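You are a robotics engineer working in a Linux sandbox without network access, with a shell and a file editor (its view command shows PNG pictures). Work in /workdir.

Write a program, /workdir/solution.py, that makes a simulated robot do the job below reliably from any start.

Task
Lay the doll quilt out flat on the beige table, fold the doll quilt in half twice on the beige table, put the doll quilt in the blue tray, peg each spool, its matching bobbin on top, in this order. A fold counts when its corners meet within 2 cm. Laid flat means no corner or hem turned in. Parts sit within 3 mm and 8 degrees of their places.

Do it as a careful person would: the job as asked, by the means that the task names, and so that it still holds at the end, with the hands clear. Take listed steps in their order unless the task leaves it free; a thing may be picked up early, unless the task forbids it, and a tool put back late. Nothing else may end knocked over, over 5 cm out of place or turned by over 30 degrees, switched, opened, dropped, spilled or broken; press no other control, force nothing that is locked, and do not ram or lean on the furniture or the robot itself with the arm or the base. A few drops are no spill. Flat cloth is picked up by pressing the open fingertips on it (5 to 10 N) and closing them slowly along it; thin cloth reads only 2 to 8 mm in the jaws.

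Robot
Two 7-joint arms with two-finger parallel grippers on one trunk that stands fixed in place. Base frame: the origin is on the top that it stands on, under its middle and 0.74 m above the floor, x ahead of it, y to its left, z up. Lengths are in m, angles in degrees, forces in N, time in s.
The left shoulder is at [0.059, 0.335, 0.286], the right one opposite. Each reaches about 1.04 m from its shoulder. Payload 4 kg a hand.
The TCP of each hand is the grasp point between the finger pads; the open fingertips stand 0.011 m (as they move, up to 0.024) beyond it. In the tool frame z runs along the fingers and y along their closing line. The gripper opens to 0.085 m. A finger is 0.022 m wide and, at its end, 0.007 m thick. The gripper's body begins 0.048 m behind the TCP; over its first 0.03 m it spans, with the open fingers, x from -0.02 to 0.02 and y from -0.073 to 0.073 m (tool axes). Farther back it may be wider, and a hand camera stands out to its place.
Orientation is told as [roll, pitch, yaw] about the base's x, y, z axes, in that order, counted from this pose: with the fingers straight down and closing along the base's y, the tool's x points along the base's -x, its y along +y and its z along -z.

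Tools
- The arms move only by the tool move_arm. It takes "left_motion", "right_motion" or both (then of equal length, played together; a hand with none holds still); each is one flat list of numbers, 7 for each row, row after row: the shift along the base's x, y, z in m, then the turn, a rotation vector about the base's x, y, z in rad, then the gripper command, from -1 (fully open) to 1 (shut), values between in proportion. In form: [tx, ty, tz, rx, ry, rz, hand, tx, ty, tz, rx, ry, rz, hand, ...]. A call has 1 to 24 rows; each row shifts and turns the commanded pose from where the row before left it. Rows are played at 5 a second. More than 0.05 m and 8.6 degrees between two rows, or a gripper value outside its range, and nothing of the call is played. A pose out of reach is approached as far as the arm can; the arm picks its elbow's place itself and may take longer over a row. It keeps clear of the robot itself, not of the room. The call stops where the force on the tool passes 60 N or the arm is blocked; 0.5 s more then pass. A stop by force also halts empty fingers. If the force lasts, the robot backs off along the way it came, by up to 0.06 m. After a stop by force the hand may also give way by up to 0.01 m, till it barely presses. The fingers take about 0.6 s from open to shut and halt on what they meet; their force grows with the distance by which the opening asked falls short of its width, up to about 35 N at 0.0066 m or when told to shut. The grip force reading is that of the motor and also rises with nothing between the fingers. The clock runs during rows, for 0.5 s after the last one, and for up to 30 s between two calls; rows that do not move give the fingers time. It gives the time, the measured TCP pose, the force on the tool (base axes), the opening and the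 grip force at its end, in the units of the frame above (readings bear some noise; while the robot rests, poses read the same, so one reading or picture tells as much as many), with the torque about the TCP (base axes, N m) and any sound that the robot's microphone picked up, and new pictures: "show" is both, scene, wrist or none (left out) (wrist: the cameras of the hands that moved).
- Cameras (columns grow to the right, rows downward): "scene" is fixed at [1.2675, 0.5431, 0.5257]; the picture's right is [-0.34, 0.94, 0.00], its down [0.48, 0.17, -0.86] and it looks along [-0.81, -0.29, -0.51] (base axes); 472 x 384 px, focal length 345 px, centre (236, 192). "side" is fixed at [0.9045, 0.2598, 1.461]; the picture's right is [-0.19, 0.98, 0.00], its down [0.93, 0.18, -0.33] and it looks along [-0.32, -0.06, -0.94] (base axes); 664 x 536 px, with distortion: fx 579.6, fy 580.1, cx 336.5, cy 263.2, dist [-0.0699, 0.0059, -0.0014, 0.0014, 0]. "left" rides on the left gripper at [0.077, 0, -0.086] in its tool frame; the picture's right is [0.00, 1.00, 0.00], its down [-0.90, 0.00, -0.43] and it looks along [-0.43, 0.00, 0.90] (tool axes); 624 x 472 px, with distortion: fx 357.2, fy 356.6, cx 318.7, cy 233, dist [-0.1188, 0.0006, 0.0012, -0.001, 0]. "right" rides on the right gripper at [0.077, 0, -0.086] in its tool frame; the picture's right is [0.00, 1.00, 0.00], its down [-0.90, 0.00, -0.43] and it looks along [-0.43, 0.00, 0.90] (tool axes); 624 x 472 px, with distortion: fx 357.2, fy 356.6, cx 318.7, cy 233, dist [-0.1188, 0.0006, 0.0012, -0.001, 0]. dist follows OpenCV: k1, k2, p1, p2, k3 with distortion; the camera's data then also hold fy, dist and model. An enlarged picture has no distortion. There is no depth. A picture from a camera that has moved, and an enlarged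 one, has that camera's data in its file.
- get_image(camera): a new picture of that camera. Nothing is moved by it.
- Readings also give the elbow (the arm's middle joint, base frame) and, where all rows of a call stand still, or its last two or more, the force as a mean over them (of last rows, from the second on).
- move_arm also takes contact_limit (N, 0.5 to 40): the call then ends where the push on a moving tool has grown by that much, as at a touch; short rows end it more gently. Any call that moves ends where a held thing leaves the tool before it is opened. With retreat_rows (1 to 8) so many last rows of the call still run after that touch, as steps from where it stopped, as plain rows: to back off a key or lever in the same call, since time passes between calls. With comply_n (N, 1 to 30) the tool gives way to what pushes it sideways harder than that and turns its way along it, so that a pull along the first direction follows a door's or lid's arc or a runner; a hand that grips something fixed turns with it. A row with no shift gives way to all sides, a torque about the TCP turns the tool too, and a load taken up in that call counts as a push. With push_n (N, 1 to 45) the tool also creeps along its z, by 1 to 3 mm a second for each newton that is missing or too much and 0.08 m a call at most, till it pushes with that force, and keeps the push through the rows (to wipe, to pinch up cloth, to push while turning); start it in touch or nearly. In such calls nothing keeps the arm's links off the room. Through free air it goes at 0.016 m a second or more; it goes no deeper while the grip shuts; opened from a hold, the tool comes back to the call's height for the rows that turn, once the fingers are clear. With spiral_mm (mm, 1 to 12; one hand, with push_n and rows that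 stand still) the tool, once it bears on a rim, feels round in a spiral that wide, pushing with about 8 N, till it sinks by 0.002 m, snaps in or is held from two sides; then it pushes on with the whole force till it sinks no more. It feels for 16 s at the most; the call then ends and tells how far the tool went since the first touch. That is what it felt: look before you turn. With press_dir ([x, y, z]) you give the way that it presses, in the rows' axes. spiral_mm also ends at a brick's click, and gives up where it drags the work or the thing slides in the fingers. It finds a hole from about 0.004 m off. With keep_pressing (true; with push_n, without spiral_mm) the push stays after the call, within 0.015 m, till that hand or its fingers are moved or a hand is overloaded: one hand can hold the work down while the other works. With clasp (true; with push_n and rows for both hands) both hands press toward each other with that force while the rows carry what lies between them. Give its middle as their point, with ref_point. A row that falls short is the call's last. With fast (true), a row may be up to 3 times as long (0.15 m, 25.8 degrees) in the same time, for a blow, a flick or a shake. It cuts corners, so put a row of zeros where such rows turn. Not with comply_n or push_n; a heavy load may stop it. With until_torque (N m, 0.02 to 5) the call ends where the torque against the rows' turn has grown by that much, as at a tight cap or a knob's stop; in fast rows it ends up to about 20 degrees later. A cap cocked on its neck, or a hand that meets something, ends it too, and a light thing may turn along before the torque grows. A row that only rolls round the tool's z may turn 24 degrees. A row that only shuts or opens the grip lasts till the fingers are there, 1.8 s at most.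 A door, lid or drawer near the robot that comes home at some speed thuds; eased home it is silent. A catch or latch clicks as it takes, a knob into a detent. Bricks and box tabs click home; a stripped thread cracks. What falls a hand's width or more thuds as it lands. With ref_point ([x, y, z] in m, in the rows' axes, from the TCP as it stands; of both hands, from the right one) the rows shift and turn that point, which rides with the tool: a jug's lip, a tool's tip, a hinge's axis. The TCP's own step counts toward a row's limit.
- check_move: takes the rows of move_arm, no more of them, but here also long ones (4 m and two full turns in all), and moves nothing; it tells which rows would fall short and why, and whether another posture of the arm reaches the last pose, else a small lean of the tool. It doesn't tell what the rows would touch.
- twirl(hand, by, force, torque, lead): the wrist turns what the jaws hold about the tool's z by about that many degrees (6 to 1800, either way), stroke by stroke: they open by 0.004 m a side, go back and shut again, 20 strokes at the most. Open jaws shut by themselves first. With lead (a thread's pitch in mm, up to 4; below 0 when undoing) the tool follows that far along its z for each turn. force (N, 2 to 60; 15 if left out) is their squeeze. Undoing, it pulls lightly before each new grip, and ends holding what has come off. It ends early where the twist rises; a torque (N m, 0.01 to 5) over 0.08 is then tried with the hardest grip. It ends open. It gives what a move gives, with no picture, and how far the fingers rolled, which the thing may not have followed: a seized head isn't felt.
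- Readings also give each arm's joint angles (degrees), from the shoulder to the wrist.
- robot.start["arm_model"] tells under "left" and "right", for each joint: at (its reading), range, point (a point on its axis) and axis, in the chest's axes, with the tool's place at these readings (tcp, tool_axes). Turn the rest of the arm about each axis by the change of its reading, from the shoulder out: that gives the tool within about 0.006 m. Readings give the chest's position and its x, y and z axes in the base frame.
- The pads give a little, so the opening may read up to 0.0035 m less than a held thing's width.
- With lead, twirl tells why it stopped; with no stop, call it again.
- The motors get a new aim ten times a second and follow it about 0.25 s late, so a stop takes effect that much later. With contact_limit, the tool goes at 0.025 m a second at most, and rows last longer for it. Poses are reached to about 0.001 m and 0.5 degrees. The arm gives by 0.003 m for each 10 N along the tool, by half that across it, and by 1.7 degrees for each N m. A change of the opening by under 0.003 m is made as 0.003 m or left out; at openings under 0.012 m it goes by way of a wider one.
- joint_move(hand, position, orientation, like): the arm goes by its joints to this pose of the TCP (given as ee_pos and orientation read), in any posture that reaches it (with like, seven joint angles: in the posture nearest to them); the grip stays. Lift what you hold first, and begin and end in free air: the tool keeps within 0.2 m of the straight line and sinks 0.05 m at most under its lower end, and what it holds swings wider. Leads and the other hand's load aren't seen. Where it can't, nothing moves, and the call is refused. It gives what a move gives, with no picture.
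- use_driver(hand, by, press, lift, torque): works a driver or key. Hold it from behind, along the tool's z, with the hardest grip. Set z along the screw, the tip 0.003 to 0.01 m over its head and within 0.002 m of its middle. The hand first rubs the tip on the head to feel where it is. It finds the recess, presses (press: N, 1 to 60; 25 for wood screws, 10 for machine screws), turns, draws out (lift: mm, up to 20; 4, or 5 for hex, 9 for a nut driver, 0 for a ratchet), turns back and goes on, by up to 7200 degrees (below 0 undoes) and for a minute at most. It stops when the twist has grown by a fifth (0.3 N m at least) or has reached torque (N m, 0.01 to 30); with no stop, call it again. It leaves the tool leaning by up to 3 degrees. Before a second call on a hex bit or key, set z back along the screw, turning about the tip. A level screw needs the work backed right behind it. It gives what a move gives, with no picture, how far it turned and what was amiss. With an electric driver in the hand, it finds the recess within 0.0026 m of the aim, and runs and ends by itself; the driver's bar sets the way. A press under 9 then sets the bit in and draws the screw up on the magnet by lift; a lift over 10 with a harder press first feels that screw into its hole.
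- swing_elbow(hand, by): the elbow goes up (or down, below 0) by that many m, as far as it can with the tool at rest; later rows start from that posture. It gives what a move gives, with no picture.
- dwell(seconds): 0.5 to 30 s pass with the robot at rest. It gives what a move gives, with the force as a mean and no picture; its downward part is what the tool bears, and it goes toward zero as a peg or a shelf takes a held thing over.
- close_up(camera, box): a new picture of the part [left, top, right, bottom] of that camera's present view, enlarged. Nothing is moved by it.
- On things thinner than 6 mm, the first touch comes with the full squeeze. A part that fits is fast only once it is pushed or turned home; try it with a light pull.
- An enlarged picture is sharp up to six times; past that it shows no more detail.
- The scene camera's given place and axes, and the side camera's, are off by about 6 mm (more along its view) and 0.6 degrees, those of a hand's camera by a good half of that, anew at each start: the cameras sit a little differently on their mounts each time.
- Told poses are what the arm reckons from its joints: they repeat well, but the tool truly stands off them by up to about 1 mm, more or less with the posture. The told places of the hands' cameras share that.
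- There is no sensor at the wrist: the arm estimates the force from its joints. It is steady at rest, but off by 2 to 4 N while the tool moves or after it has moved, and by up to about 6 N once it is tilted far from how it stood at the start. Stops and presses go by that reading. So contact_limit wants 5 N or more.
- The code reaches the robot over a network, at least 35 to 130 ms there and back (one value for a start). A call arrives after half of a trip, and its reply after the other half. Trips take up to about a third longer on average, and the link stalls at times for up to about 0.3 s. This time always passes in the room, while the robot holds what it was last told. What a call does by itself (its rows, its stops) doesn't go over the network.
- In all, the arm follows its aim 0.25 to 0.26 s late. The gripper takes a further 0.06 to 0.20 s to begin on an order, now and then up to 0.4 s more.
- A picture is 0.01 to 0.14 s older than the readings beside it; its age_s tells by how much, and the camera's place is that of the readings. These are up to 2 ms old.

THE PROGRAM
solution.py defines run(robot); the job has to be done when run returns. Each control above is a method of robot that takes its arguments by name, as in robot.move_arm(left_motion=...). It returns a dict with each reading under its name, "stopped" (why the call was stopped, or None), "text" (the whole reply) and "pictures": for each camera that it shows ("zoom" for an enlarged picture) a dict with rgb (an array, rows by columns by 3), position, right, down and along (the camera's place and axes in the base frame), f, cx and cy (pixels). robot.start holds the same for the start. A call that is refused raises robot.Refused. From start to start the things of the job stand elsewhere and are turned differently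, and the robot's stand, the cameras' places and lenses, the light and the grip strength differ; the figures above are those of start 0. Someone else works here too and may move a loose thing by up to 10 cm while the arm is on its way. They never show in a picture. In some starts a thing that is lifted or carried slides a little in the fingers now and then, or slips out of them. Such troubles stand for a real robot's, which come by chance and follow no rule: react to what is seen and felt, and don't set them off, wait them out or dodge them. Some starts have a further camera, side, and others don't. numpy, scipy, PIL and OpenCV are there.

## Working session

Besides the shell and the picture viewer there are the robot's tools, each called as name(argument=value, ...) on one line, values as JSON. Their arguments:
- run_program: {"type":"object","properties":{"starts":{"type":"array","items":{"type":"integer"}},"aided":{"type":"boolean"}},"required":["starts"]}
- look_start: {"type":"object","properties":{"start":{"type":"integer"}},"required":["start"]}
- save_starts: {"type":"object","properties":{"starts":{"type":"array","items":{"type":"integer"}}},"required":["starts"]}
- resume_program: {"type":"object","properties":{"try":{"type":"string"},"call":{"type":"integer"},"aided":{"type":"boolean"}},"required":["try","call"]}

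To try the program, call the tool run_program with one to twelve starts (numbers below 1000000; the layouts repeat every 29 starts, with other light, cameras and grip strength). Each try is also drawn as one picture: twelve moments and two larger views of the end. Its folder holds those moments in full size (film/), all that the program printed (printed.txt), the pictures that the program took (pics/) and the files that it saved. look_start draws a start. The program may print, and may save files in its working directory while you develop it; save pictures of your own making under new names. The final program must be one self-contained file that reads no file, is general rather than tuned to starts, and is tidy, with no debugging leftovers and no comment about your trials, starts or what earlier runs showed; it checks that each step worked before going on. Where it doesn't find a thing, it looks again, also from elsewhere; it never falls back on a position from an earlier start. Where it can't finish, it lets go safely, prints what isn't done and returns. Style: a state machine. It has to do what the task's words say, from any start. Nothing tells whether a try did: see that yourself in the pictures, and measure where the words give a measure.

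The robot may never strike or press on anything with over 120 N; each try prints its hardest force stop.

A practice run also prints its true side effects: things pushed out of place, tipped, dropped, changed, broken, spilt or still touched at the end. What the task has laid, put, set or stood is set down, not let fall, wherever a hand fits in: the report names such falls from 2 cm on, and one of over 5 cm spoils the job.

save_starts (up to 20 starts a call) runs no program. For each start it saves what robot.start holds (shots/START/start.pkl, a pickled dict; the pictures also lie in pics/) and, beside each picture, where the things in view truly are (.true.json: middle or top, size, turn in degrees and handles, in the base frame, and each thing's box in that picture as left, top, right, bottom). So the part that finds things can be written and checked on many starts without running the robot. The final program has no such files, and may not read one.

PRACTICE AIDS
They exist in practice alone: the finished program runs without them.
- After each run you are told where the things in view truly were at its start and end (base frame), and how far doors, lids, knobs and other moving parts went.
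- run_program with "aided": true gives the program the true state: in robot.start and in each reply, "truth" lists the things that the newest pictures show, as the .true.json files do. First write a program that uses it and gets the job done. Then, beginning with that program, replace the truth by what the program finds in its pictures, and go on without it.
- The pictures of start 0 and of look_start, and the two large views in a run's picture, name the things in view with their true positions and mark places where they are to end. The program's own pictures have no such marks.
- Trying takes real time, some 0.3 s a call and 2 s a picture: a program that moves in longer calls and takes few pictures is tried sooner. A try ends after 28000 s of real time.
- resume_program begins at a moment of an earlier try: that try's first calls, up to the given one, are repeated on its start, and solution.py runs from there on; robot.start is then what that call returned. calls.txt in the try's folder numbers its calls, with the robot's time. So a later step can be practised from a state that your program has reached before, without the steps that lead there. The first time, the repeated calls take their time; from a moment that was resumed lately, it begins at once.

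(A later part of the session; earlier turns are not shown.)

```bash
cd /workdir; cat src/h_job.py src/e_scene.py dev/dbg.py dev/r_all.py dev/build.sh
```

```text
# ---------------------------------------------------------------------------- the job

class State(Enum):
    SURVEY = "find everything on the table"
    CLEAR = "clear the work area"
    FLATTEN = "lay the quilt out flat"
    FOLD_ONCE = "fold the quilt in half"
    FOLD_TWICE = "fold the quilt in half again"
    STOW = "put the quilt in the tray"
    CHECK_TRAY = "see that the quilt lies folded in the tray"
    PEG = "peg the spools and bobbins"
    CHECK_PEGS = "see that the spools and bobbins sit on their pegs"
    DONE = "nothing"


TRIES = {State.SURVEY: 12, State.CLEAR: 30, State.FLATTEN: 45, State.FOLD_ONCE: 14, State.FOLD_TWICE: 14,
         State.STOW: 14, State.CHECK_TRAY: 10, State.PEG: 30, State.CHECK_PEGS: 5}
PART_KEYS = [(colour, kind) for colour in ("orange", "teal") for kind in ("spool", "bobbin")]
SURVEY_SPOTS = [u * U + v * V for u, v in ((0.67, -0.27), (0.48, -0.22), (0.16, -0.2), (0.66, 0.08), (0.76, -0.36), (0.34, -0.1))]


class Job:
    """The state machine. Each state looks first, does one step and names the next state."""

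    def __init__(self, robot):
        self.robot = robot
        self.arms = Arms(robot)
        self.eyes = Eyes(self.arms)
        self.scene = Scene()
        self.cloth = QuiltHandler(self.arms, self.eyes, self.scene)
        self.parts = PartHandler(self.arms, self.eyes, self.scene)
        self.sizes = []

    def run(self, state=State.SURVEY):
        tries = dict(TRIES)
        while state is not State.DONE and tries[state] > 0:
            tries[state] -= 1
            enter(state)  #DBG
            try:
                state = getattr(self, state.name.lower())()
            except (Mishap, self.robot.Refused) as mishap:
                print("%s: %s" % (state.value, mishap))
                log('MISHAP', mishap)  #DBG
                self.recover()
        self.withdraw()
        if state is not State.DONE:
            states = list(State)
            print("Not done: " + "; ".join(s.value for s in states[states.index(state):-1]))

    def recover(self):
        """Puts down whatever the hands hold, so that the step can begin afresh."""
        for _ in range(3):
            try:
                if self.parts.hold:
                    self.parts.check_grip()
                    self.parts.set_down(self.parts.free_spot(self.arms.pos(PartHandler.HAND)))
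                self.cloth.put_down()
                return
            except (Mishap, self.robot.Refused):
                continue
        self.parts.hold = None

    def withdraw(self):
        for hand in HANDS:
            with suppress(Mishap, self.robot.Refused):
                self.arms.park(hand)

    def missing_parts(self):
        return [key for key in PART_KEYS if key not in self.scene.parts and key not in self.scene.pegged]

    def search(self, spots, enough):
        """Looks down on spot after spot, noting what shows, till there is enough."""
        scene = self.scene
        self.arms.park("right")
        for spot in spots:
            if enough():
                return
            view = self.eyes.look_down("left", spot, 0.44, TABLE_YAW + 180 if spot @ U > 0.4 else None)
            scene.note_furniture(view)
            quilt = find_quilt([view], spot, scene)
            if quilt is not None and (scene.quilt is None or not len(quilt.hidden)):
                scene.quilt = quilt
            for part in find_parts(view, spot, 0.3):
                key = part.colour, part.kind
                doubtful = not part.upright and (key in scene.parts or quilt is not None and quilt.covers(part.top))
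                if part.colour and key not in scene.pegged and not doubtful and not (key in scene.parts and scene.parts[key].upright):
                    scene.parts[key] = part
                    log('part', part, true_top(key))  #DBG

    def survey(self):
        scene = self.scene
        self.search(SURVEY_SPOTS, lambda: scene.tray and scene.stand and scene.quilt and not self.missing_parts())
        return State.CLEAR if scene.tray and scene.stand else State.SURVEY

    def in_the_way(self):
        """The parts that the quilt could sweep away or come to lie on."""
        area, quilt = self.cloth.area, self.scene.quilt
        swept = Rect(area.centre, area.angle, (QUILT_SIDE, 2 * QUILT_SIDE))
        keys = []
        for key, part in self.scene.parts.items():
            margin = 0.05 if part.kind == "spool" else 0.033
            beside = quilt is not None and np.linalg.norm(quilt.outline - part.top[:2], axis=1).min() < margin
            if beside or swept.distance(part.top) < margin:
                keys.append(key)
        return swept, keys

    def clear(self):
        self.cloth.area = self.scene.work_area()
        log('area', self.cloth.area.centre @ U, self.cloth.area.centre @ V, self.cloth.area.angle)  #DBG
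        self.search(SURVEY_SPOTS, lambda: not self.missing_parts())
        swept, keys = self.in_the_way()
        if not keys:
            return State.FLATTEN
        self.parts.pick(keys[0])
        self.parts.set_down(self.parts.free_spot(SURVEY_SPOTS[3] + 0.2 * V + 0.1 * U, swept))
        return State.CLEAR

    def flatten(self):
        quilt = self.cloth.look()
        if quilt.flat and self.cloth.middle_line(quilt, quilt.box.angle, QUILT_SIDE - 0.035, 0.05):
            return State.FOLD_ONCE
        self.cloth.area = self.scene.work_area()
        self.sizes.append(quilt.area)
        stalled = len(self.sizes) > 3 and max(self.sizes[-2:]) < max(self.sizes[:-2]) + 0.002
        if stalled or not self.cloth.spread(quilt):
            self.cloth.drape(quilt, skip=len(self.sizes) // 3 % 3)
            if stalled:
                self.sizes = []
        return State.FLATTEN

    def seen_quilt(self):
        """The quilt as it lies now, looked at again unless it was left alone since the last look."""
        return self.scene.quilt if self.cloth.untouched else self.cloth.look()

    def fold_once(self):
        self.sizes = []
        quilt = self.seen_quilt()
        return State.FOLD_TWICE if quilt.flat and self.cloth.fold_once(quilt) else State.FLATTEN

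    def fold_twice(self):
        quilt = self.cloth.look()
        return State.STOW if quilt.folded(1) and self.cloth.fold_twice(quilt) else State.FLATTEN

    def stow(self):
        quilt = self.cloth.look()
        if not quilt.folded(2):
            return State.FLATTEN
        self.scene.note_furniture(self.eyes.look_down("right", self.scene.tray.centre + 0.07 * U, 0.42, TABLE_YAW + 180))
        return State.CHECK_TRAY if self.cloth.stow(quilt) else State.FLATTEN

    def check_tray(self):
        self.arms.park("right")
        view = self.eyes.look_down("left", self.scene.tray.centre + 0.04 * V, 0.4)
        self.scene.note_furniture(view)
        self.scene.quilt = find_quilt([view], self.scene.tray.centre, self.scene)
        show(self.scene.quilt)  #DBG
        return State.PEG

    def peg(self):
        scene, parts = self.scene, self.parts
        key = next((key for key in PART_KEYS if key not in scene.pegged), None)
        if key is None:
            return State.CHECK_PEGS
        self.search(SURVEY_SPOTS, lambda: key in scene.parts)
        if key not in scene.parts:
            raise Mishap("the %s %s doesn't show" % key)
        if not scene.parts[key].upright:
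            parts.stand_up(key, parts.free_spot(self.cloth.area.centre))
            return State.PEG
        index = PART_KEYS.index(key) // 2
        parts.pick(key)
        if parts.hold.part.upright and parts.peg(index):
            scene.pegged[key] = index
        else:
            parts.set_down(parts.free_spot(self.cloth.area.centre + 0.1 * U))
        return State.PEG

    def check_pegs(self):
        scene = self.scene
        view = self.eyes.look_down("left", scene.stand.centre + 0.09 * across(along(scene.stand.angle)), 0.27)
        return State.DONE


def run(robot):
    Job(robot).run()


# ---------------------------------------------------------------------------- the scene

class Scene:
    """Where things were last seen."""

    def __init__(self):
        self.tray = self.stand = self.board = self.quilt = None
        self.parts = {}
        self.pegged = {}
        self.seen_from = {}

    def note_furniture(self, view):
        """Takes over the places that a view shows, where things have moved or it shows them better."""
        for name, find in (("tray", find_tray), ("stand", find_stand), ("board", find_board)):
            old, new = getattr(self, name), find(view)
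            if new is None:
                continue
            distance = norm(view.origin - at(new.centre, 0.0))
            if old is not None:
                new.angle = old.angle + (new.angle - old.angle + 90) % 180 - 90
            if old is None or distance < self.seen_from[name] + 0.02 or norm(new.centre - old.centre) > 0.015:
                log(name, new.centre.round(4), new.angle, true_rect(dict(tray='blue tray', stand='peg stand', board='')[name]))  #DBG
                setattr(self, name, new)
                self.seen_from[name] = distance

    def shows_things(self, view, points, rgb):
        """Which of these points on the table have the stand, the board or the tray before them."""
        covered = np.zeros(len(points), bool)
        for rect, top in ((self.stand, STAND_TOP), (self.board, BOARD_TOP), (self.tray, TRAY_RIM)):
            if rect is not None:
                raised = view.origin + (points - view.origin) * (1 - top / view.origin[2])
                within = np.minimum(rect.distance(points), rect.distance(raised)) < 0.01
                if rect is self.tray:
                    within &= tray_blue(rgb) | (rect.distance(raised) > -0.012)
                covered |= within
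        return covered

    def obstacles(self, without=None, cloth=True):
        """Points on everything that a hand has to keep clear of."""
        points = [part.body() for key, part in self.parts.items() if key != without]
        if self.tray is not None:
            points.append([at(xy, z) for xy in self.tray.rim(0.006) for z in (TRAY_RIM, TRAY_RIM / 2)])
        if self.board is not None:
            rim = Rect(self.board.centre, self.board.angle, np.add(BOARD_SIZE, 0.012))
            points.append([at(xy, BOARD_TOP - 0.002) for xy in rim.grid(0.006)])
        if self.stand is not None:
            points.append([at(xy, STAND_TOP) for xy in self.stand.grid(0.006)])
            for index, xy in enumerate(peg_places(self.stand)):
                points.append([at(xy, z) for z in np.arange(PEG_TOP + 0.004, 0, -0.005)])
                if index in self.pegged.values():
                    points.append(Part("spool", None, at(xy, PEG_TOP - 0.006)).body())
        if cloth and self.quilt is not None:
            points.append([at(xy, 0.015) for xy in self.quilt.outline[::3]])
        return np.vstack([np.zeros((0, 3))] + [np.reshape(p, (-1, 3)) for p in points])

    def work_area(self):
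        """A free square of the quilt's size on the table, as near as may be to where both hands reach best."""
        best = (SHOULDER["left"][:2] + SHOULDER["right"][:2]) / 2 + 0.38 * U - 0.14 * V
        fixed = np.vstack([rect.rim(0.01) for rect in (self.tray, self.stand, self.board) if rect is not None])

        def cost(area):
            room = Rect(area.centre, area.angle, (QUILT_SIDE, QUILT_SIDE + 0.06)).distance(fixed).min()
            return norm(area.centre - best) + 0.003 * abs(area.angle - TABLE_YAW) - 2 * min(room, 0.035) - 6 * min(room, 0.01)

        return min((Rect(best + u * U + v * V, TABLE_YAW + turn, (QUILT_SIDE, QUILT_SIDE))
                    for u in np.arange(-0.06, 0.081, 0.005) for v in np.arange(-0.04, 0.161, 0.02)
                    for turn in (0, -10, 10, -20, 20)), key=cost)


import pickle, time, traceback
PAR = {}
_LOG = open('log.txt', 'w'); _S = dict(n=0, truth=None, t=0, t0=time.time(), hard=0, calls=0)
def log(*a): print('%6.1f' % _S['t'], *a, file=_LOG, flush=True)
def keep(view, hand):
    _S['n'] += 1; name = 'v%03d_%s' % (_S['n'], hand)
    pic = dict(view.picture); ok, png = cv2.imencode('.png', pic.pop('rgb')[..., ::-1]); open(name + '.png', 'wb').write(png.tobytes())
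    pickle.dump((pic, view.tcp, view.tool, view.gap, view.mount, view.cast, _S['truth']), open(name + '.pkl', 'wb'))
    log('   pic', name)
def T(name):
    return (_S.get('all') or {}).get(name)
def true_top(key):
    t = T(key[0] + (' quilting spool' if key[1] == 'spool' else ' bobbin'))
    return t and (t['centre'][:2], t['foot_top_z'], t['tilt'])
def true_rect(name):
    t = T(name); return t and (t['centre'][:2], t['yaw'])
def true_over(self, part):
    if not _S.get('all'): return None
    s = T('peg stand'); t = true_top((part.colour, part.kind))
    pegs = peg_places(Rect(np.array(s['centre'][:2]), s['yaw'], STAND_SIZE))
    return min((np.round((np.array(t[0]) - p) * 1000, 1) for p in pegs), key=norm), t[1:]
def qtruth():
    q = T('doll quilt')
    if not q: return ''
    C = np.array(q['own_corners']); D = np.linalg.norm(C[:, None] - C[None], axis=-1)
    uv = [(int(round(c[:2] @ U * 1000)), int(round(c[:2] @ V * 1000)), int(round(c[2] * 1000))) for c in C]
    pairs = min(max(D[0, 1], D[2, 3]), max(D[0, 3], D[1, 2]))
    return 'Q %s open %.2f top %.3f pair %.0f all %.0f' % (uv, q['lies_open'], q['top_z'], pairs * 1000, D.max() * 1000)
def mark(tag, arms):
    log('  ', tag, 'gaps', [arms.gap(h) for h in HANDS], 'Fz', [arms.read[h + '_ft_force'][2] for h in HANDS], qtruth())
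def enter(state):
    a = _S['job'].arms
    log('== %s  real %.0f calls %d' % (state.name, time.time() - _S['t0'], _S['calls']), 'j3', [a.joints(h)[2] for h in HANDS], 'elbow v %.3f' % (np.array(a.read['left_elbow'][:2]) @ V))
    job = _S['job']; q = job.scene.quilt
    pickle.dump((state.name, job.eyes.mounts, job.eyes.cast, {k: (vars(v) if hasattr(v, '__dict__') else v) for k, v in vars(job.scene).items() if k in ('tray', 'stand', 'board')},
                 {k: vars(v) for k, v in job.scene.parts.items()}, job.scene.pegged, job.cloth.area and vars(job.cloth.area), job.arms.grip), open('state_%03d.pkl' % _S['calls'], 'wb'))
    if PAR.get('stop') and PAR['stop'](state): raise StopIteration
def show(q):
    if q is None: return log('quilt None')
    log('quilt area %.3f flat %s box %s %.1f' % (q.area / QUILT_SIDE**2, q.flat, np.round(q.box.size, 4), q.box.angle),
        [(round(h.length, 3), ''.join('C' if e else '-' for e in h.corner_ends)) for h in q.hems], qtruth())
    P = q.plan; im = np.ascontiguousarray(P.rgb[..., ::-1].clip(0, 255).astype(np.uint8))
    px = lambda p: tuple(np.round(P.pixel(p)).astype(int).tolist())
    for p in q.outline: cv2.circle(im, px(p), 0, (0, 0, 0), -1)
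    for i, h in enumerate(q.hems):
        for p in h.points: cv2.circle(im, px(p), 1, [(0, 255, 0), (255, 255, 0), (0, 255, 255)][i % 3], -1)
    for i in q.corners: cv2.circle(im, px(q.outline[i]), 7, (255, 0, 0), 2)
    for c in (T('doll quilt') or {}).get('own_corners', []): cv2.drawMarker(im, px(np.array(c)), (0, 0, 255), 0, 9, 2)
    c = np.array(px(q.centre)).clip(260, im.shape[0] - 260)
    cv2.imwrite('q%03d.jpg' % _S['n'], im[c[1] - 260:c[1] + 260, c[0] - 260:c[0] + 260][::-1])
class Spy:
    def __init__(s, robot):
        s._r = robot; s.start = robot.start; s.Refused = robot.Refused; s.seen(robot.start)
    def seen(s, r):
        _S['t'] = r.get('time_s', _S['t'])
        if r.get('truth'):
            _S['truth'] = r['truth']; _S.setdefault('all', {}).update({t['name']: t for t in r['truth']})
    def __getattr__(s, name):
        def call(**k):
            r = getattr(s._r, name)(**k); s.seen(r); _S['calls'] += 1
            if 'left_elbow' in r and np.array(r['left_elbow'][:2]) @ V > 0.225: log('   ELBOW v %.3f' % (np.array(r['left_elbow'][:2]) @ V), r['left_ee_pos'], r['left_joint angles'])
            if r.get('stopped') and 'as much as was asked' not in r['stopped']: log('   STOP', r['stopped'][:150])
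            return r
        return call
def start_no():
    import os, re
    m = re.search(r'start(\d+)', os.getcwd()); return int(m.group(1)) if m else -1
def go(robot, state=None, setup=None):
    job = _S['job'] = Job(Spy(robot))
    try:
        if setup: setup(job)
        job.run(*([state] if state else []))
    except StopIteration: log('STOPPED by harness')
    except Exception: log(traceback.format_exc()); print(traceback.format_exc()[-600:])
    log('END real %.0f calls %d' % (time.time() - _S['t0'], _S['calls']), qtruth())

def run(robot):
    import os; log(os.getcwd())
    go(robot)
#!/bin/bash
# build.sh [harness]  -> solution.py ; "final" strips the debug lines
cd /workdir
if [ "$1" = final ]; then cat src/*.py | grep -v '#DBG' > solution.py
else cat src/*.py dev/dbg.py dev/$1.py > solution.py; fi
python3 -m py_compile solution.py && python3 -m pyflakes solution.py 2>/dev/null | head
```

```bash
cd /workdir; cat src/b_vision.py; ls runs/023_start23 | head -80; cat dev/mont.py
```

```text
# ---------------------------------------------------------------------------- cameras

def sample(image, xy):
    """Reads an image between its pixels, at an array of (column, row) pairs."""
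    flat = np.asarray(xy, np.float32).reshape(-1, 2)
    padded = np.resize(flat, (-(-len(flat) // 1024), 1024, 2))
    values = cv2.remap(image, padded, None, cv2.INTER_LINEAR, borderMode=cv2.BORDER_REPLICATE)
    return values.reshape(-1, *image.shape[2:])[:len(flat)].reshape(np.shape(xy)[:-1] + image.shape[2:])


def hsv(rgb):
    """Hue in degrees, saturation, and brightness as a share of the table's."""
    h, s, v = cv2.cvtColor(np.asarray(rgb, np.float32).reshape(-1, 1, 3), cv2.COLOR_RGB2HSV).T
    return tuple(c.reshape(np.shape(rgb)[:-1]) for c in (h, s, v / TABLE_RGB[0]))


def chroma(rgb):
    return rgb / np.maximum(rgb.sum(-1, keepdims=True), 1.0)


def disc(radius):
    return cv2.getStructuringElement(cv2.MORPH_ELLIPSE, (2 * int(radius) + 1,) * 2)


def morph(mask, operation, radius):
    return cv2.morphologyEx(mask.astype(np.uint8), operation, disc(max(radius, 1))) > 0


@dataclass
class Plan:
    """A picture redrawn as seen from straight above, true to scale at one height."""
    points: np.ndarray
    rgb: np.ndarray
    seen: np.ndarray
    step: float

    def xy(self, pixels):
        return self.points[0, 0, :2] + np.asarray(pixels, float) * self.step

    def pixel(self, xy):
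        return (np.asarray(xy)[..., :2] - self.points[0, 0, :2]) / self.step


class View:
    """A hand camera's picture, with its colours balanced on the table's."""

    def __init__(self, picture, tcp, tool, gap, mount, cast):
        self.picture, self.tcp, self.tool, self.gap, self.mount = picture, tcp, tool, gap, mount
        self.axes = np.array([picture[k] for k in ("right", "down", "along")], float)
        self.focal = np.array([picture["f"], picture.get("fy", picture["f"])])
        self.middle = np.array([picture["cx"], picture["cy"]])
        self.rgb = picture["rgb"].astype(np.float32)
        self.cast = self.table_colour(cast)
        self.rgb *= (TABLE_RGB / self.cast).astype(np.float32)

    @property
    def origin(self):
        return np.array(self.picture["position"]) + self.tool @ self.mount

    def bearings(self, points):
        local = (points - self.origin) @ self.axes.T
        return local[..., :2] / np.maximum(local[..., 2:], 1e-3)

    def pixels(self, points):
        n = np.clip(self.bearings(points), -1.3, 1.3)
        k1, k2, p1, p2, k3 = self.picture.get("dist", [0.0] * 5)
        x, y, r2 = n[..., 0], n[..., 1], (n**2).sum(-1)
        radial = 1 + r2 * (k1 + r2 * (k2 + r2 * k3))
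        bent = np.stack([x * radial + 2 * p1 * x * y + p2 * (r2 + 2 * x * x),
                         y * radial + 2 * p2 * x * y + p1 * (r2 + 2 * y * y)], -1)
        return bent * self.focal + self.middle

    def colours(self, points):
        return sample(self.rgb, self.pixels(points))

    def sees(self, points):
        """Which points lie in the picture and aren't behind the camera's own fingers."""
        corners = np.array(np.meshgrid([-1, 1], [-1, 1], [-1, 1])).reshape(3, -1).T
        hidden = np.zeros((600, 600), np.uint8)
        for middle, half in hand_boxes(self.gap)[:7]:
            outline = self.bearings(self.tcp + (middle + corners * (half + 0.0015)) @ self.tool.T)
            cv2.fillConvexPoly(hidden, cv2.convexHull((outline * 200 + 300).astype(np.int32)), 255)
        n, px = self.bearings(points), self.pixels(points)
        inside = ((px > 1) & (px < np.array(self.rgb.shape[1::-1]) - 2) & (abs(n) < 1.2)).all(-1)
        return inside & (sample(hidden, np.clip(n, -1.4, 1.4) * 200 + 300) == 0)

    def table_colour(self, cast):
        """The table's colour in this picture; cast is what it was in the camera's last one."""
        ground = self.grid(self.origin[:2], 1.2 * self.origin[2], 0.0, self.origin[2] / 40)
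        colours = self.colours(ground[self.sees(ground) & on_table(ground, 0.01)])
        if cast is None:
            cast = np.median(colours, 0)
        for tolerance in (0.03, 0.015):
            alike = colours[np.linalg.norm(chroma(colours) - chroma(cast), axis=-1) < tolerance]
            if len(alike) > 150:
                cast = np.median(alike, 0)
        return cast

    @staticmethod
    def grid(centre, half, z, step):
        ticks = np.arange(-half, half + step / 2, step)
        x, y = np.meshgrid(centre[0] + ticks, centre[1] + ticks)
        return np.stack([x, y, np.full_like(x, z)], -1)

    def plan(self, centre, half, z, step):
        points = self.grid(centre, half, z, step)
        return Plan(points, self.colours(points), self.sees(points), step)

    def overview(self, z):
        """A coarse plan of about all that the picture shows."""
        return self.plan(self.slide(self.origin + self.axes[2], z), 0.85 * self.origin[2], z, 0.002)

    def slide(self, point, z):
        """Where the line of sight through a point meets another height."""
        ray = point - self.origin
        return self.origin + ray * (z - self.origin[2]) / ray[2]


def fit_mount(view):
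    """How far the camera sits from its told place, found from the outline of the open fingers."""
    edge, outward = [], []
    for side in (-1, 1):
        corners = view.tcp + (FINGER_OUTLINE * [1, side, 1]) @ view.tool.T
        for a, b in zip(corners, corners[1:]):
            edge += [a + (b - a) * t for t in np.linspace(0.2, 0.8, 10)]
            outward += [side * across(unit(view.pixels(b) - view.pixels(a)))] * 10
    edge, outward = np.array(edge), np.array(outward)
    light = cv2.GaussianBlur(view.rgb.max(2), (0, 0), 0.8)

    def contrast(shifts_mm, width):
        pixels = view.pixels(edge - (0.001 * shifts_mm @ view.tool.T)[..., None, :])
        step = sample(light, pixels + outward * width) - sample(light, pixels - outward * width)
        return np.sqrt(np.maximum(step, 0) + 5).mean(-1)

    shifts = np.array(np.meshgrid(*[np.arange(-14, 14.1, 0.7)] * 3)).reshape(3, -1).T
    best = shifts[contrast(shifts, 1.5).argmax()]
    fine = best + shifts[abs(shifts).max(1) < 7.1] / 6
    return view.mount + 0.001 * fine[contrast(fine, 0.7).argmax()]


def triangulate(sightings):
    """The point nearest to the lines of sight (view, point), and by how much they miss it."""
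    flats = [np.eye(3) - np.outer(*[unit(p - view.origin)] * 2) for view, p in sightings]
    point = np.linalg.solve(sum(flats), sum(f @ p for f, (_, p) in zip(flats, sightings)))
    return point, max(norm(f @ (point - p)) for f, (_, p) in zip(flats, sightings))


def fit_rect(plan, mask, size, least):
    """The rectangle of this size that best covers the mask.

    None if the mask fills under least of it, or if much of it lies outside the picture.
    """
    if (mask & plan.seen).sum() * plan.step**2 < least * size[0] * size[1]:
        return None
    reach = int(np.hypot(*size) / 2 / plan.step) + 4
    solid = cv2.blur((mask & plan.seen).astype(np.float32), (reach, reach), borderType=cv2.BORDER_CONSTANT)
    window = tuple(slice(max(i - 2 * reach, 0), i + 2 * reach) for i in np.unravel_index(solid.argmax(), solid.shape))
    plan, mask = Plan(plan.points[window], plan.rgb[window], plan.seen[window], plan.step), mask[window]
    weight = np.where(plan.seen, np.where(mask, 1.0, -0.5), 0.0).astype(np.float32)
    offsets = View.grid((0, 0), reach * plan.step, 0, plan.step)

    def best_at(angle):
        depth = Rect(np.zeros(2), angle, size).distance(offsets) / plan.step
        kernel = (1.5 * np.clip(0.5 - depth, 0, 1) - 0.5 * np.clip(3.5 - depth, 0, 1)).astype(np.float32)
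        fit = cv2.filter2D(weight, -1, kernel, borderType=cv2.BORDER_CONSTANT)
        _, score, _, pixel = cv2.minMaxLoc(fit)
        return score, angle, pixel

    _, angle, _ = max(map(best_at, range(0, 180, 6)))
    _, angle, pixel = max(map(best_at, np.arange(angle - 4, angle + 5)))
    rect = Rect(plan.xy(pixel), float(angle), size)
    seen = plan.seen & (rect.distance(plan.points) < 0)
    cells = size[0] * size[1] / plan.step**2
    return rect if (mask & seen).sum() > least * cells and seen.sum() > 0.85 * cells else None


class Eyes:
    """Takes pictures with the hand cameras; the first few of each also calibrate it."""

    def __init__(self, arms):
        self.arms = arms
        self.mounts = {h: [] for h in HANDS}
        self.cast = {}
        self.last = None

    def look(self, hand):
        picture = self.arms.robot.get_image(camera=hand)["pictures"][hand]
        view = View(picture, self.arms.pos(hand), self.arms.axes(hand), self.arms.gap(hand),
                    np.zeros(3), self.cast.get(hand))
        self.cast[hand] = view.cast
        if len(self.mounts[hand]) < 5 and view.gap > FULL_GAP - 0.001:
            self.mounts[hand].append(fit_mount(view))
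            log('mount', hand, self.mounts[hand][-1].round(4))  #DBG
        if self.mounts[hand]:
            view.mount = np.median(self.mounts[hand], 0)
        keep(view, hand)  #DBG
        self.last = view
        return view

    def look_down(self, hand, xy, height, yaw=None):
        """Takes a picture of a spot, with open fingers, from as nearly straight above as the arm can."""
        for yaw in [yaw] * (yaw is not None) + [easy_yaw(hand, xy)]:
            for slant in sorted(range(-20, 31, 2), key=abs):
                tilt = leaning(yaw, CAMERA_PITCH + slant)
                camera = at(xy + height * np.tan(np.radians(slant)) * along(yaw), height)
                p = camera - tool_axes(yaw, tilt) @ CAMERA_IN_TOOL
                if in_reach(hand, p, yaw, tilt):
                    self.arms.travel(hand, p, yaw, tilt, height=min(p[2], 0.15), gap=FULL_GAP)
                    return self.look(hand)
        raise Mishap("the camera can't be brought over the spot")
calls.txt
film
film.png
log.txt
pics
printed.txt
q010.jpg
q013.jpg
q015.jpg
q018.jpg
q021.jpg
q024.jpg
q026.jpg
q028.jpg
q030.jpg
q032.jpg
q034.jpg
q037.jpg
q040.jpg
q043.jpg
q045.jpg
q047.jpg
q049.jpg
q051.jpg
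q053.jpg
q055.jpg
q058.jpg
q061.jpg
q063.jpg
q065.jpg
q068.jpg
q070.jpg
q073.jpg
q075.jpg
q078.jpg
q081.jpg
q084.jpg
q087.jpg
q089.jpg
q092.jpg
q094.jpg
q096.jpg
q098.jpg
q100.jpg
q102.jpg
q105.jpg
q107.jpg
q110.jpg
q113.jpg
q116.jpg
q118.jpg
solution.py
state_000.pkl
state_006.pkl
state_012.pkl
state_025.pkl
state_041.pkl
state_053.pkl
state_068.pkl
state_083.pkl
state_098.pkl
state_110.pkl
state_122.pkl
state_134.pkl
state_146.pkl
state_158.pkl
state_173.pkl
state_188.pkl
state_203.pkl
state_215.pkl
state_227.pkl
state_239.pkl
state_251.pkl
state_264.pkl
state_277.pkl
state_289.pkl
state_308.pkl
state_321.pkl
state_333.pkl
state_345.pkl
import sys,cv2,numpy as np
def mont(ims,cols,w,h,labels=None):
    rows=(len(ims)+cols-1)//cols
    M=np.zeros((rows*h,cols*w,3),np.uint8)
    for i,im in enumerate(ims):
        s=min(w/im.shape[1],h/im.shape[0])
        im=cv2.resize(im,None,fx=s,fy=s,interpolation=cv2.INTER_AREA if s<1 else cv2.INTER_CUBIC)[:h,:w].copy()
        if labels: cv2.putText(im,str(labels[i]),(3,16),0,0.55,(0,0,255),2)
        M[(i//cols)*h:(i//cols)*h+im.shape[0],(i%cols)*w:(i%cols)*w+im.shape[1]]=im
    return M
if __name__=='__main__':
    out,cols,w,h=sys.argv[1],int(sys.argv[2]),int(sys.argv[3]),int(sys.argv[4])
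    import os
    if os.path.exists(out): os.remove(out)
    fs=[f for f in sys.argv[5:] if os.path.exists(f)]
    cv2.imwrite(out,mont([cv2.imread(f) for f in fs],cols,w,h,[f.replace('shots/','').replace('/pics/',' ').replace('.png','')[-24:] for f in fs]))
```

```bash
cd /workdir; cat dev/e7.py; cat dev/lib1.py | head -120
```

```text
U,V=dirn(45),dirn(135); M=np.array([0.44,0.18])
def view(b,tag):
    b.mv('left',dict(p=[0.48,0.5,0.25]))
    look(b,'right',M,-135,tag,0.4); b.rep('view '+tag,[])
    C,c=b.Q(); return C[:,:2],c[:2]
def letgo(b,hs,d):
    b.move({h:[dict(gap=0.05),dict(),dict(),dict(p=at(b.pos(h)[:2]+d*0.0,0.11))] for h in hs}); b.rep('released',hs)
def run(robot):
    b=Bot2(robot)
    S=np.linalg.norm(b.pos('left')-b.pos('right'))
    def both(v,z): m=M+V*v; return dict(p=at(m+U*S/2,z),yaw=-135),dict(p=at(m-U*S/2,z),yaw=-135)
    pair(b,[both(0.16,0.37),both(0.22,0.34),both(0.19,0.29),both(-0.02,0.10),both(-0.11,0.07),both(-0.075,0.033)],0.03); b.rep('flat')
    b.pic('scene',tag='1')
    spread(b,HS,{'left':-V*1.3+U*0.25,'right':-V*1.3-U*0.25},w=0.05,extra=0.02)
    C,c=view(b,'2')
    A,B=(C[0]+C[3])/2,(C[1]+C[2])/2; e=unit(B-A); n=np.array([-e[1],e[0]]); n*=np.sign(n@V)
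    G={'left':A+e*0.016,'right':B-e*0.016}
    pinch2(b,G,{h:easy_yaw(h,G[h],ang(n)-90) for h in HS},{h:np.zeros(2) for h in HS})
    pair(b,[tuple(dict(p=at(G[h]+n*v,z)) for h in HS) for v,z in((0.0,0.05),(-0.08,0.20),(-0.10,0.20),(-0.07,0.15),(0.04,0.05),(0.08,0.035))],0.03); b.rep('folded')
    b.pic('scene',tag='3')
    letgo(b,HS,n)
    C,c=view(b,'4')
    A=(C[0]+C[3])/2; B=(C[1]+C[2])/2; e=unit(B-A); n=np.array([-e[1],e[0]]); n*=np.sign(n@(c-A))
    b.mv('right',dict(p=[0.4,-0.2,0.25]))
    g=(A+B)/2+n*0.082
    pinch2(b,{'left':g},{'left':easy_yaw('left',g,ang(e)-90)},{'left':np.zeros(2)},w=0.06)
    b.mv('left',*[dict(p=at(g-e*v,z)) for v,z in((0.0,0.05),(-0.08,0.21),(-0.10,0.21),(-0.07,0.15),(0.04,0.05),(0.08,0.04))],step=0.03); b.rep('folded',['left'])
    b.pic('scene',tag='5')
    letgo(b,['left'],e)
    C,c=view(b,'6')
SHOULDER={'left':np.array([0.06,0.33,0.286]),'right':np.array([0.06,-0.33,0.286])}
def unit(v): v=np.asarray(v,float); return v/max(np.linalg.norm(v),1e-9)
def ang(v): return float(np.degrees(np.arctan2(v[1],v[0])))
def dirn(a): return np.array([np.cos(np.radians(a)),np.sin(np.radians(a))])
def wrap(a): return (a+180)%360-180
def at(p,z): return np.array([p[0],p[1],z])
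def az(h,p): return ang(np.asarray(p)[:2]-SHOULDER[h][:2])
def needed_lean(h,p):
    r=np.linalg.norm(p[:2]-SHOULDER[h][:2])
    for lean in np.arange(0,75,1.):
        wr,wz=r-0.309*np.sin(np.radians(lean)),p[2]+0.309*np.cos(np.radians(lean))-0.286
        d=np.hypot(wr,wz)
        if d>0.705: continue
        fore=np.degrees(np.arctan2(wz,wr)-np.arccos(np.clip((d*d+0.314**2-0.421**2)/(2*d*0.314),-1,1)))
        if 90+fore-lean<104: return lean
    return 75.
def pose_rot(yaw,tilt):
    # tilt: 2-vector, degrees, way the fingers point off vertical
    return Rot.from_rotvec(np.radians([tilt[1],-tilt[0],0])).as_matrix()@orient(yaw)
class Bot2(Bot):
    def state(s,h):
        R=s.rot(h);z=R[:,2];p=s.pos(h)
        tilt=unit(z[:2])*np.degrees(np.arccos(np.clip(-z[2],-1,1)))
        y=(Rot.from_rotvec(np.radians([tilt[1],-tilt[0],0])).as_matrix().T@R)[:,1]
        yaw=ang([y[1],-y[0]]); guess=az(h,p)+180+s.last[h+'_joint angles'][6]*(-1 if h=='left' else 1)
        return np.array([*p,guess+wrap(yaw-guess),*tilt])
    def move(s,ways,step=0.045,**k):
        # ways: {hand:[dict(p,yaw,tilt,gap)]}
        cur={h:s.state(h) for h in ways}; rows={h:[] for h in ways}; grip={h:s.grip[h] for h in ways}; Rc={h:s.rot(h) for h in ways}
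        for i in range(len(next(iter(ways.values())))):
            goal={};n=1
            for h in ways:
                w=ways[h][i];p=np.array(w.get('p',cur[h][:3]),float);mid=az(h,p)+180
                yaw=mid+wrap(w['yaw']-mid) if 'yaw' in w else cur[h][3]
                tilt=w['tilt'] if 'tilt' in w else needed_lean(h,p)*dirn(az(h,p))
                goal[h]=np.array([*p,yaw,*tilt]);d=goal[h]-cur[h]
                if 'gap' in w: grip[h]=gcmd(w['gap'])
                n=max(n,int(np.ceil(np.linalg.norm(d[:3])/step-1e-6)),int(np.ceil(np.hypot(d[3],np.linalg.norm(d[4:]))*1.08/8.4)))
            for h in ways:
                for t in np.linspace(0,1,n+1)[1:]:
                    q=cur[h]+(goal[h]-cur[h])*t;R=pose_rot(q[3],q[4:]);rv=Rot.from_matrix(R@Rc[h].T).as_rotvec();Rc[h]=R
                    rows[h].append([*((goal[h]-cur[h])[:3]/n),*rv,grip[h]])
                cur[h]=goal[h]
        return s.raw(rows,**k)
    def mv(s,h,*ws,**k): return s.move({h:list(ws)},**k)
    def Q(s):
        q=truth(s.last,'doll quilt')
        for c in('scene','side'):
            if q is None: q=truth(s.r.get_image(camera=c),'doll quilt')
        return np.array(q['own_corners']),np.array(q['centre'])
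def easy_yaw(h,p,yaw):
    mid=az(h,p)+180
    return yaw if abs(wrap(yaw-mid))<=90 else yaw+180
def pinch(b,h,g,yaw,w=0.06,n=5,shift=(0,0),f=7):
    b.mv(h,dict(p=at(g,0.07),yaw=yaw,gap=w),dict(p=at(g,0.033)))
    b.mv(h,dict(p=at(g,0.005)),step=0.005,contact_limit=6); b.rep('touch',[h])
    b.raw({h:[[shift[0]/(n-1),shift[1]/(n-1),0,0,0,0,x] for x in np.linspace(b.grip[h],1,n)[1:]]+[[0,0,0,0,0,0,1]]},push_n=f); b.rep('closed',[h])
def look(b,h,c,yaw,tag,z=0.3):
    d=dirn(yaw)
    b.mv(h,dict(p=at(c+d*0.10,z),yaw=yaw,tilt=-25*d,gap=0.085)); b.pic(h,tag=tag)
def pair(b,W,step=0.035,**k):
    b.move({'left':[w[0] for w in W],'right':[w[1] for w in W]},step=step,**k)
def release(b,hs,gap=0.06,z=0.12):
    b.move({h:[dict(gap=gap),dict(),dict(),dict(),dict(p=at(b.pos(h),z))] for h in hs}); b.rep('released')
HS=('left','right')
def spread(b,hs,out,w=0.06,f=5,n=4,extra=0.0):
    b.move({h:[dict(p=at(b.pos(h),0.015))] for h in hs},step=0.005,contact_limit=5)
    b.raw({h:[[*(out[h]*(w/2+extra)/n),0,0,0,0,x] for x in np.linspace(1,gcmd(w),n+1)[1:]] for h in hs},push_n=f); b.rep('spread')
    b.move({h:[dict(p=at(b.pos(h),0.12))] for h in hs})
def pinch2(b,G,Y,shift,w=0.05,n=4,f=7):
    b.move({h:[dict(p=at(G[h],0.10),yaw=Y[h],gap=w),dict(p=at(G[h],0.031))] for h in G})
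    b.move({h:[dict(p=at(G[h],0.005))] for h in G},step=0.005,contact_limit=6); b.rep('touch')
    b.raw({h:[[*(shift[h]/n),0,0,0,0,x] for x in np.linspace(b.grip[h],1,n+1)[1:]]+[[0,0,0,0,0,0,1]] for h in G},push_n=f); b.rep('closed')
```

```bash
cd /workdir; python3 dev/mont.py /tmp/m23.png 6 300 300 $(ls runs/023_start23/q*.jpg | head -24); grep -E "spread|quilt area" runs/023_start23/log.txt | cut -c1-210 | sed -e 's/Q \[.*//' -e 's/{.*//' | head -40
```

```text
  44.7 quilt area 0.306 flat False box [0.1968 0.2336] 58.0 [(0.228, '-C'), (0.04, 'CC'), (0.174, 'C-'), (0.038, '--')] 
  44.7 spread 0.125 0.087 1 
  81.2 quilt area 0.308 flat False box [0.2111 0.2148] 54.1 [(0.128, 'C-'), (0.206, '-C')] 
 115.7 quilt area 0.572 flat False box [0.3209 0.3104] 40.4 [(0.126, '-C'), (0.07, 'C-'), (0.102, '-C'), (0.304, 'C-')] 
 115.7 spread 0.255 0.022 1 
 144.5 quilt area 0.818 flat False box [0.3334 0.311 ] 42.5 [(0.322, 'CC'), (0.244, 'C-'), (0.216, '--'), (0.064, '--'), (0.258, '-C')] 
 144.5 spread 0.283 0.0 -1 
 175.7 quilt area 0.814 flat False box [0.3313 0.2957] 38.5 [(0.274, '-C'), (0.054, 'C-'), (0.22, '-C'), (0.33, 'C-'), (0.25, '--')] 
 175.7 spread 0.281 0.009 1 
 205.2 quilt area 0.814 flat False box [0.3451 0.2925] 44.7 [(0.324, 'CC'), (0.202, 'C-'), (0.038, '--'), (0.182, '--'), (0.064, '-C'), (0.3, 'CC')] 
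 244.8 quilt area 0.452 flat False box [0.3947 0.1892] 81.3 [(0.082, '-C'), (0.166, 'C-')] 
 279.9 quilt area 0.600 flat False box [0.3268 0.2949] 47.8 [(0.036, 'C-'), (0.198, '--'), (0.144, '--'), (0.044, '-C')] 
 321.1 quilt area 0.304 flat False box [0.1556 0.3612] 8.2 [] 
 356.0 quilt area 0.470 flat False box [0.2221 0.3531] 6.5 [(0.16, '--'), (0.07, '--'), (0.044, '-C'), (0.266, 'C-')] 
 397.4 quilt area 0.716 flat False box [0.3253 0.3241] 39.0 [(0.078, '--'), (0.066, '--'), (0.072, '--'), (0.304, '-C'), (0.276, 'C-')] 
 397.4 spread 0.255 -0.022 1 
 425.4 quilt area 0.822 flat False box [0.3365 0.3026] 45.0 [(0.314, '-C'), (0.246, 'C-'), (0.036, '--'), (0.128, '--'), (0.172, '-C'), (0.258, 'C-')] 
 425.4 spread 0.265 0.017 -1 
 453.3 quilt area 0.805 flat False box [0.3358 0.2897] 45.5 [(0.214, '-C'), (0.264, 'C-'), (0.324, '-C'), (0.29, 'C-')] 
 453.3 spread 0.275 -0.012 1 
 480.6 quilt area 0.820 flat False box [0.3383 0.3209] 40.6 [(0.294, '-C'), (0.242, 'C-'), (0.068, '-C'), (0.136, 'C-'), (0.166, '-C'), (0.234, 'C-')] 
 514.9 quilt area 0.439 flat False box [0.3354 0.2266] 69.1 [(0.038, '--'), (0.038, '--'), (0.066, '--')] 
 549.7 quilt area 0.576 flat False box [0.3186 0.2991] 49.0 [(0.168, '--'), (0.038, '--'), (0.178, '--')] 
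 588.7 quilt area 0.509 flat False box [0.3213 0.2496] 70.8 [(0.034, '--'), (0.098, '-C'), (0.11, 'C-')] 
 624.1 quilt area 0.325 flat False box [0.3483 0.149 ] 89.5 [(0.07, 'C-'), (0.054, '--')] 
 664.7 quilt area 0.410 flat False box [0.2158 0.3547] 19.1 [(0.08, '-C'), (0.05, 'C-'), (0.164, '--')] 
 701.5 quilt area 0.462 flat False box [0.1786 0.394 ] 10.5 [(0.106, '--'), (0.074, '--'), (0.064, '--')] 
 741.3 quilt area 0.416 flat False box [0.4103 0.1635] 76.3 [(0.092, '-C'), (0.118, 'C-'), (0.232, '--')] 
 741.3 spread 0.173 0.0 1 
 780.9 quilt area 0.244 flat False box [0.2667 0.1505] 50.1 [(0.032, '--'), (0.058, '--'), (0.034, '--'), (0.054, '-C')] 
 821.2 quilt area 0.367 flat False box [0.1729 0.3759] 16.4 [(0.052, '--'), (0.094, '--'), (0.038, '--')] 
 856.6 quilt area 0.406 flat False box [0.1764 0.3862] 16.1 [(0.04, '--'), (0.05, '--'), (0.112, '--'), (0.048, '--')] 
 896.6 quilt area 0.469 flat False box [0.2166 0.3913] 21.1 [(0.062, '--'), (0.162, '--'), (0.144, '--')] 
 927.6 quilt area 0.403 flat False box [0.3218 0.2053] 78.9 [(0.294, 'C-'), (0.112, '--'), (0.032, '-C'), (0.064, 'CC'), (0.26, 'C-'), (0.056, '-C')] 
 927.6 spread 0.245 -0.027 -1 
 956.1 quilt area 0.466 flat False box [0.3355 0.2433] 45.6 [(0.284, 'C-'), (0.034, '--'), (0.106, '--'), (0.134, '-C'), (0.238, 'C-'), (0.074, '-C')] 
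 994.5 quilt area 0.450 flat False box [0.2226 0.368 ] 16.2 [(0.068, '--'), (0.126, '-C'), (0.264, '-C'), (0.034, 'C-')] 
 994.5 spread 0.215 -0.042 1 
1023.2 quilt area 0.893 flat False box [0.3293 0.329 ] 42.4 [(0.326, 'CC'), (0.208, 'C-'), (0.066, '--'), (0.298, '--'), (0.04, '--'), (0.214, '-C')] 
1023.2 spread 0.287 0.0 -1 
```

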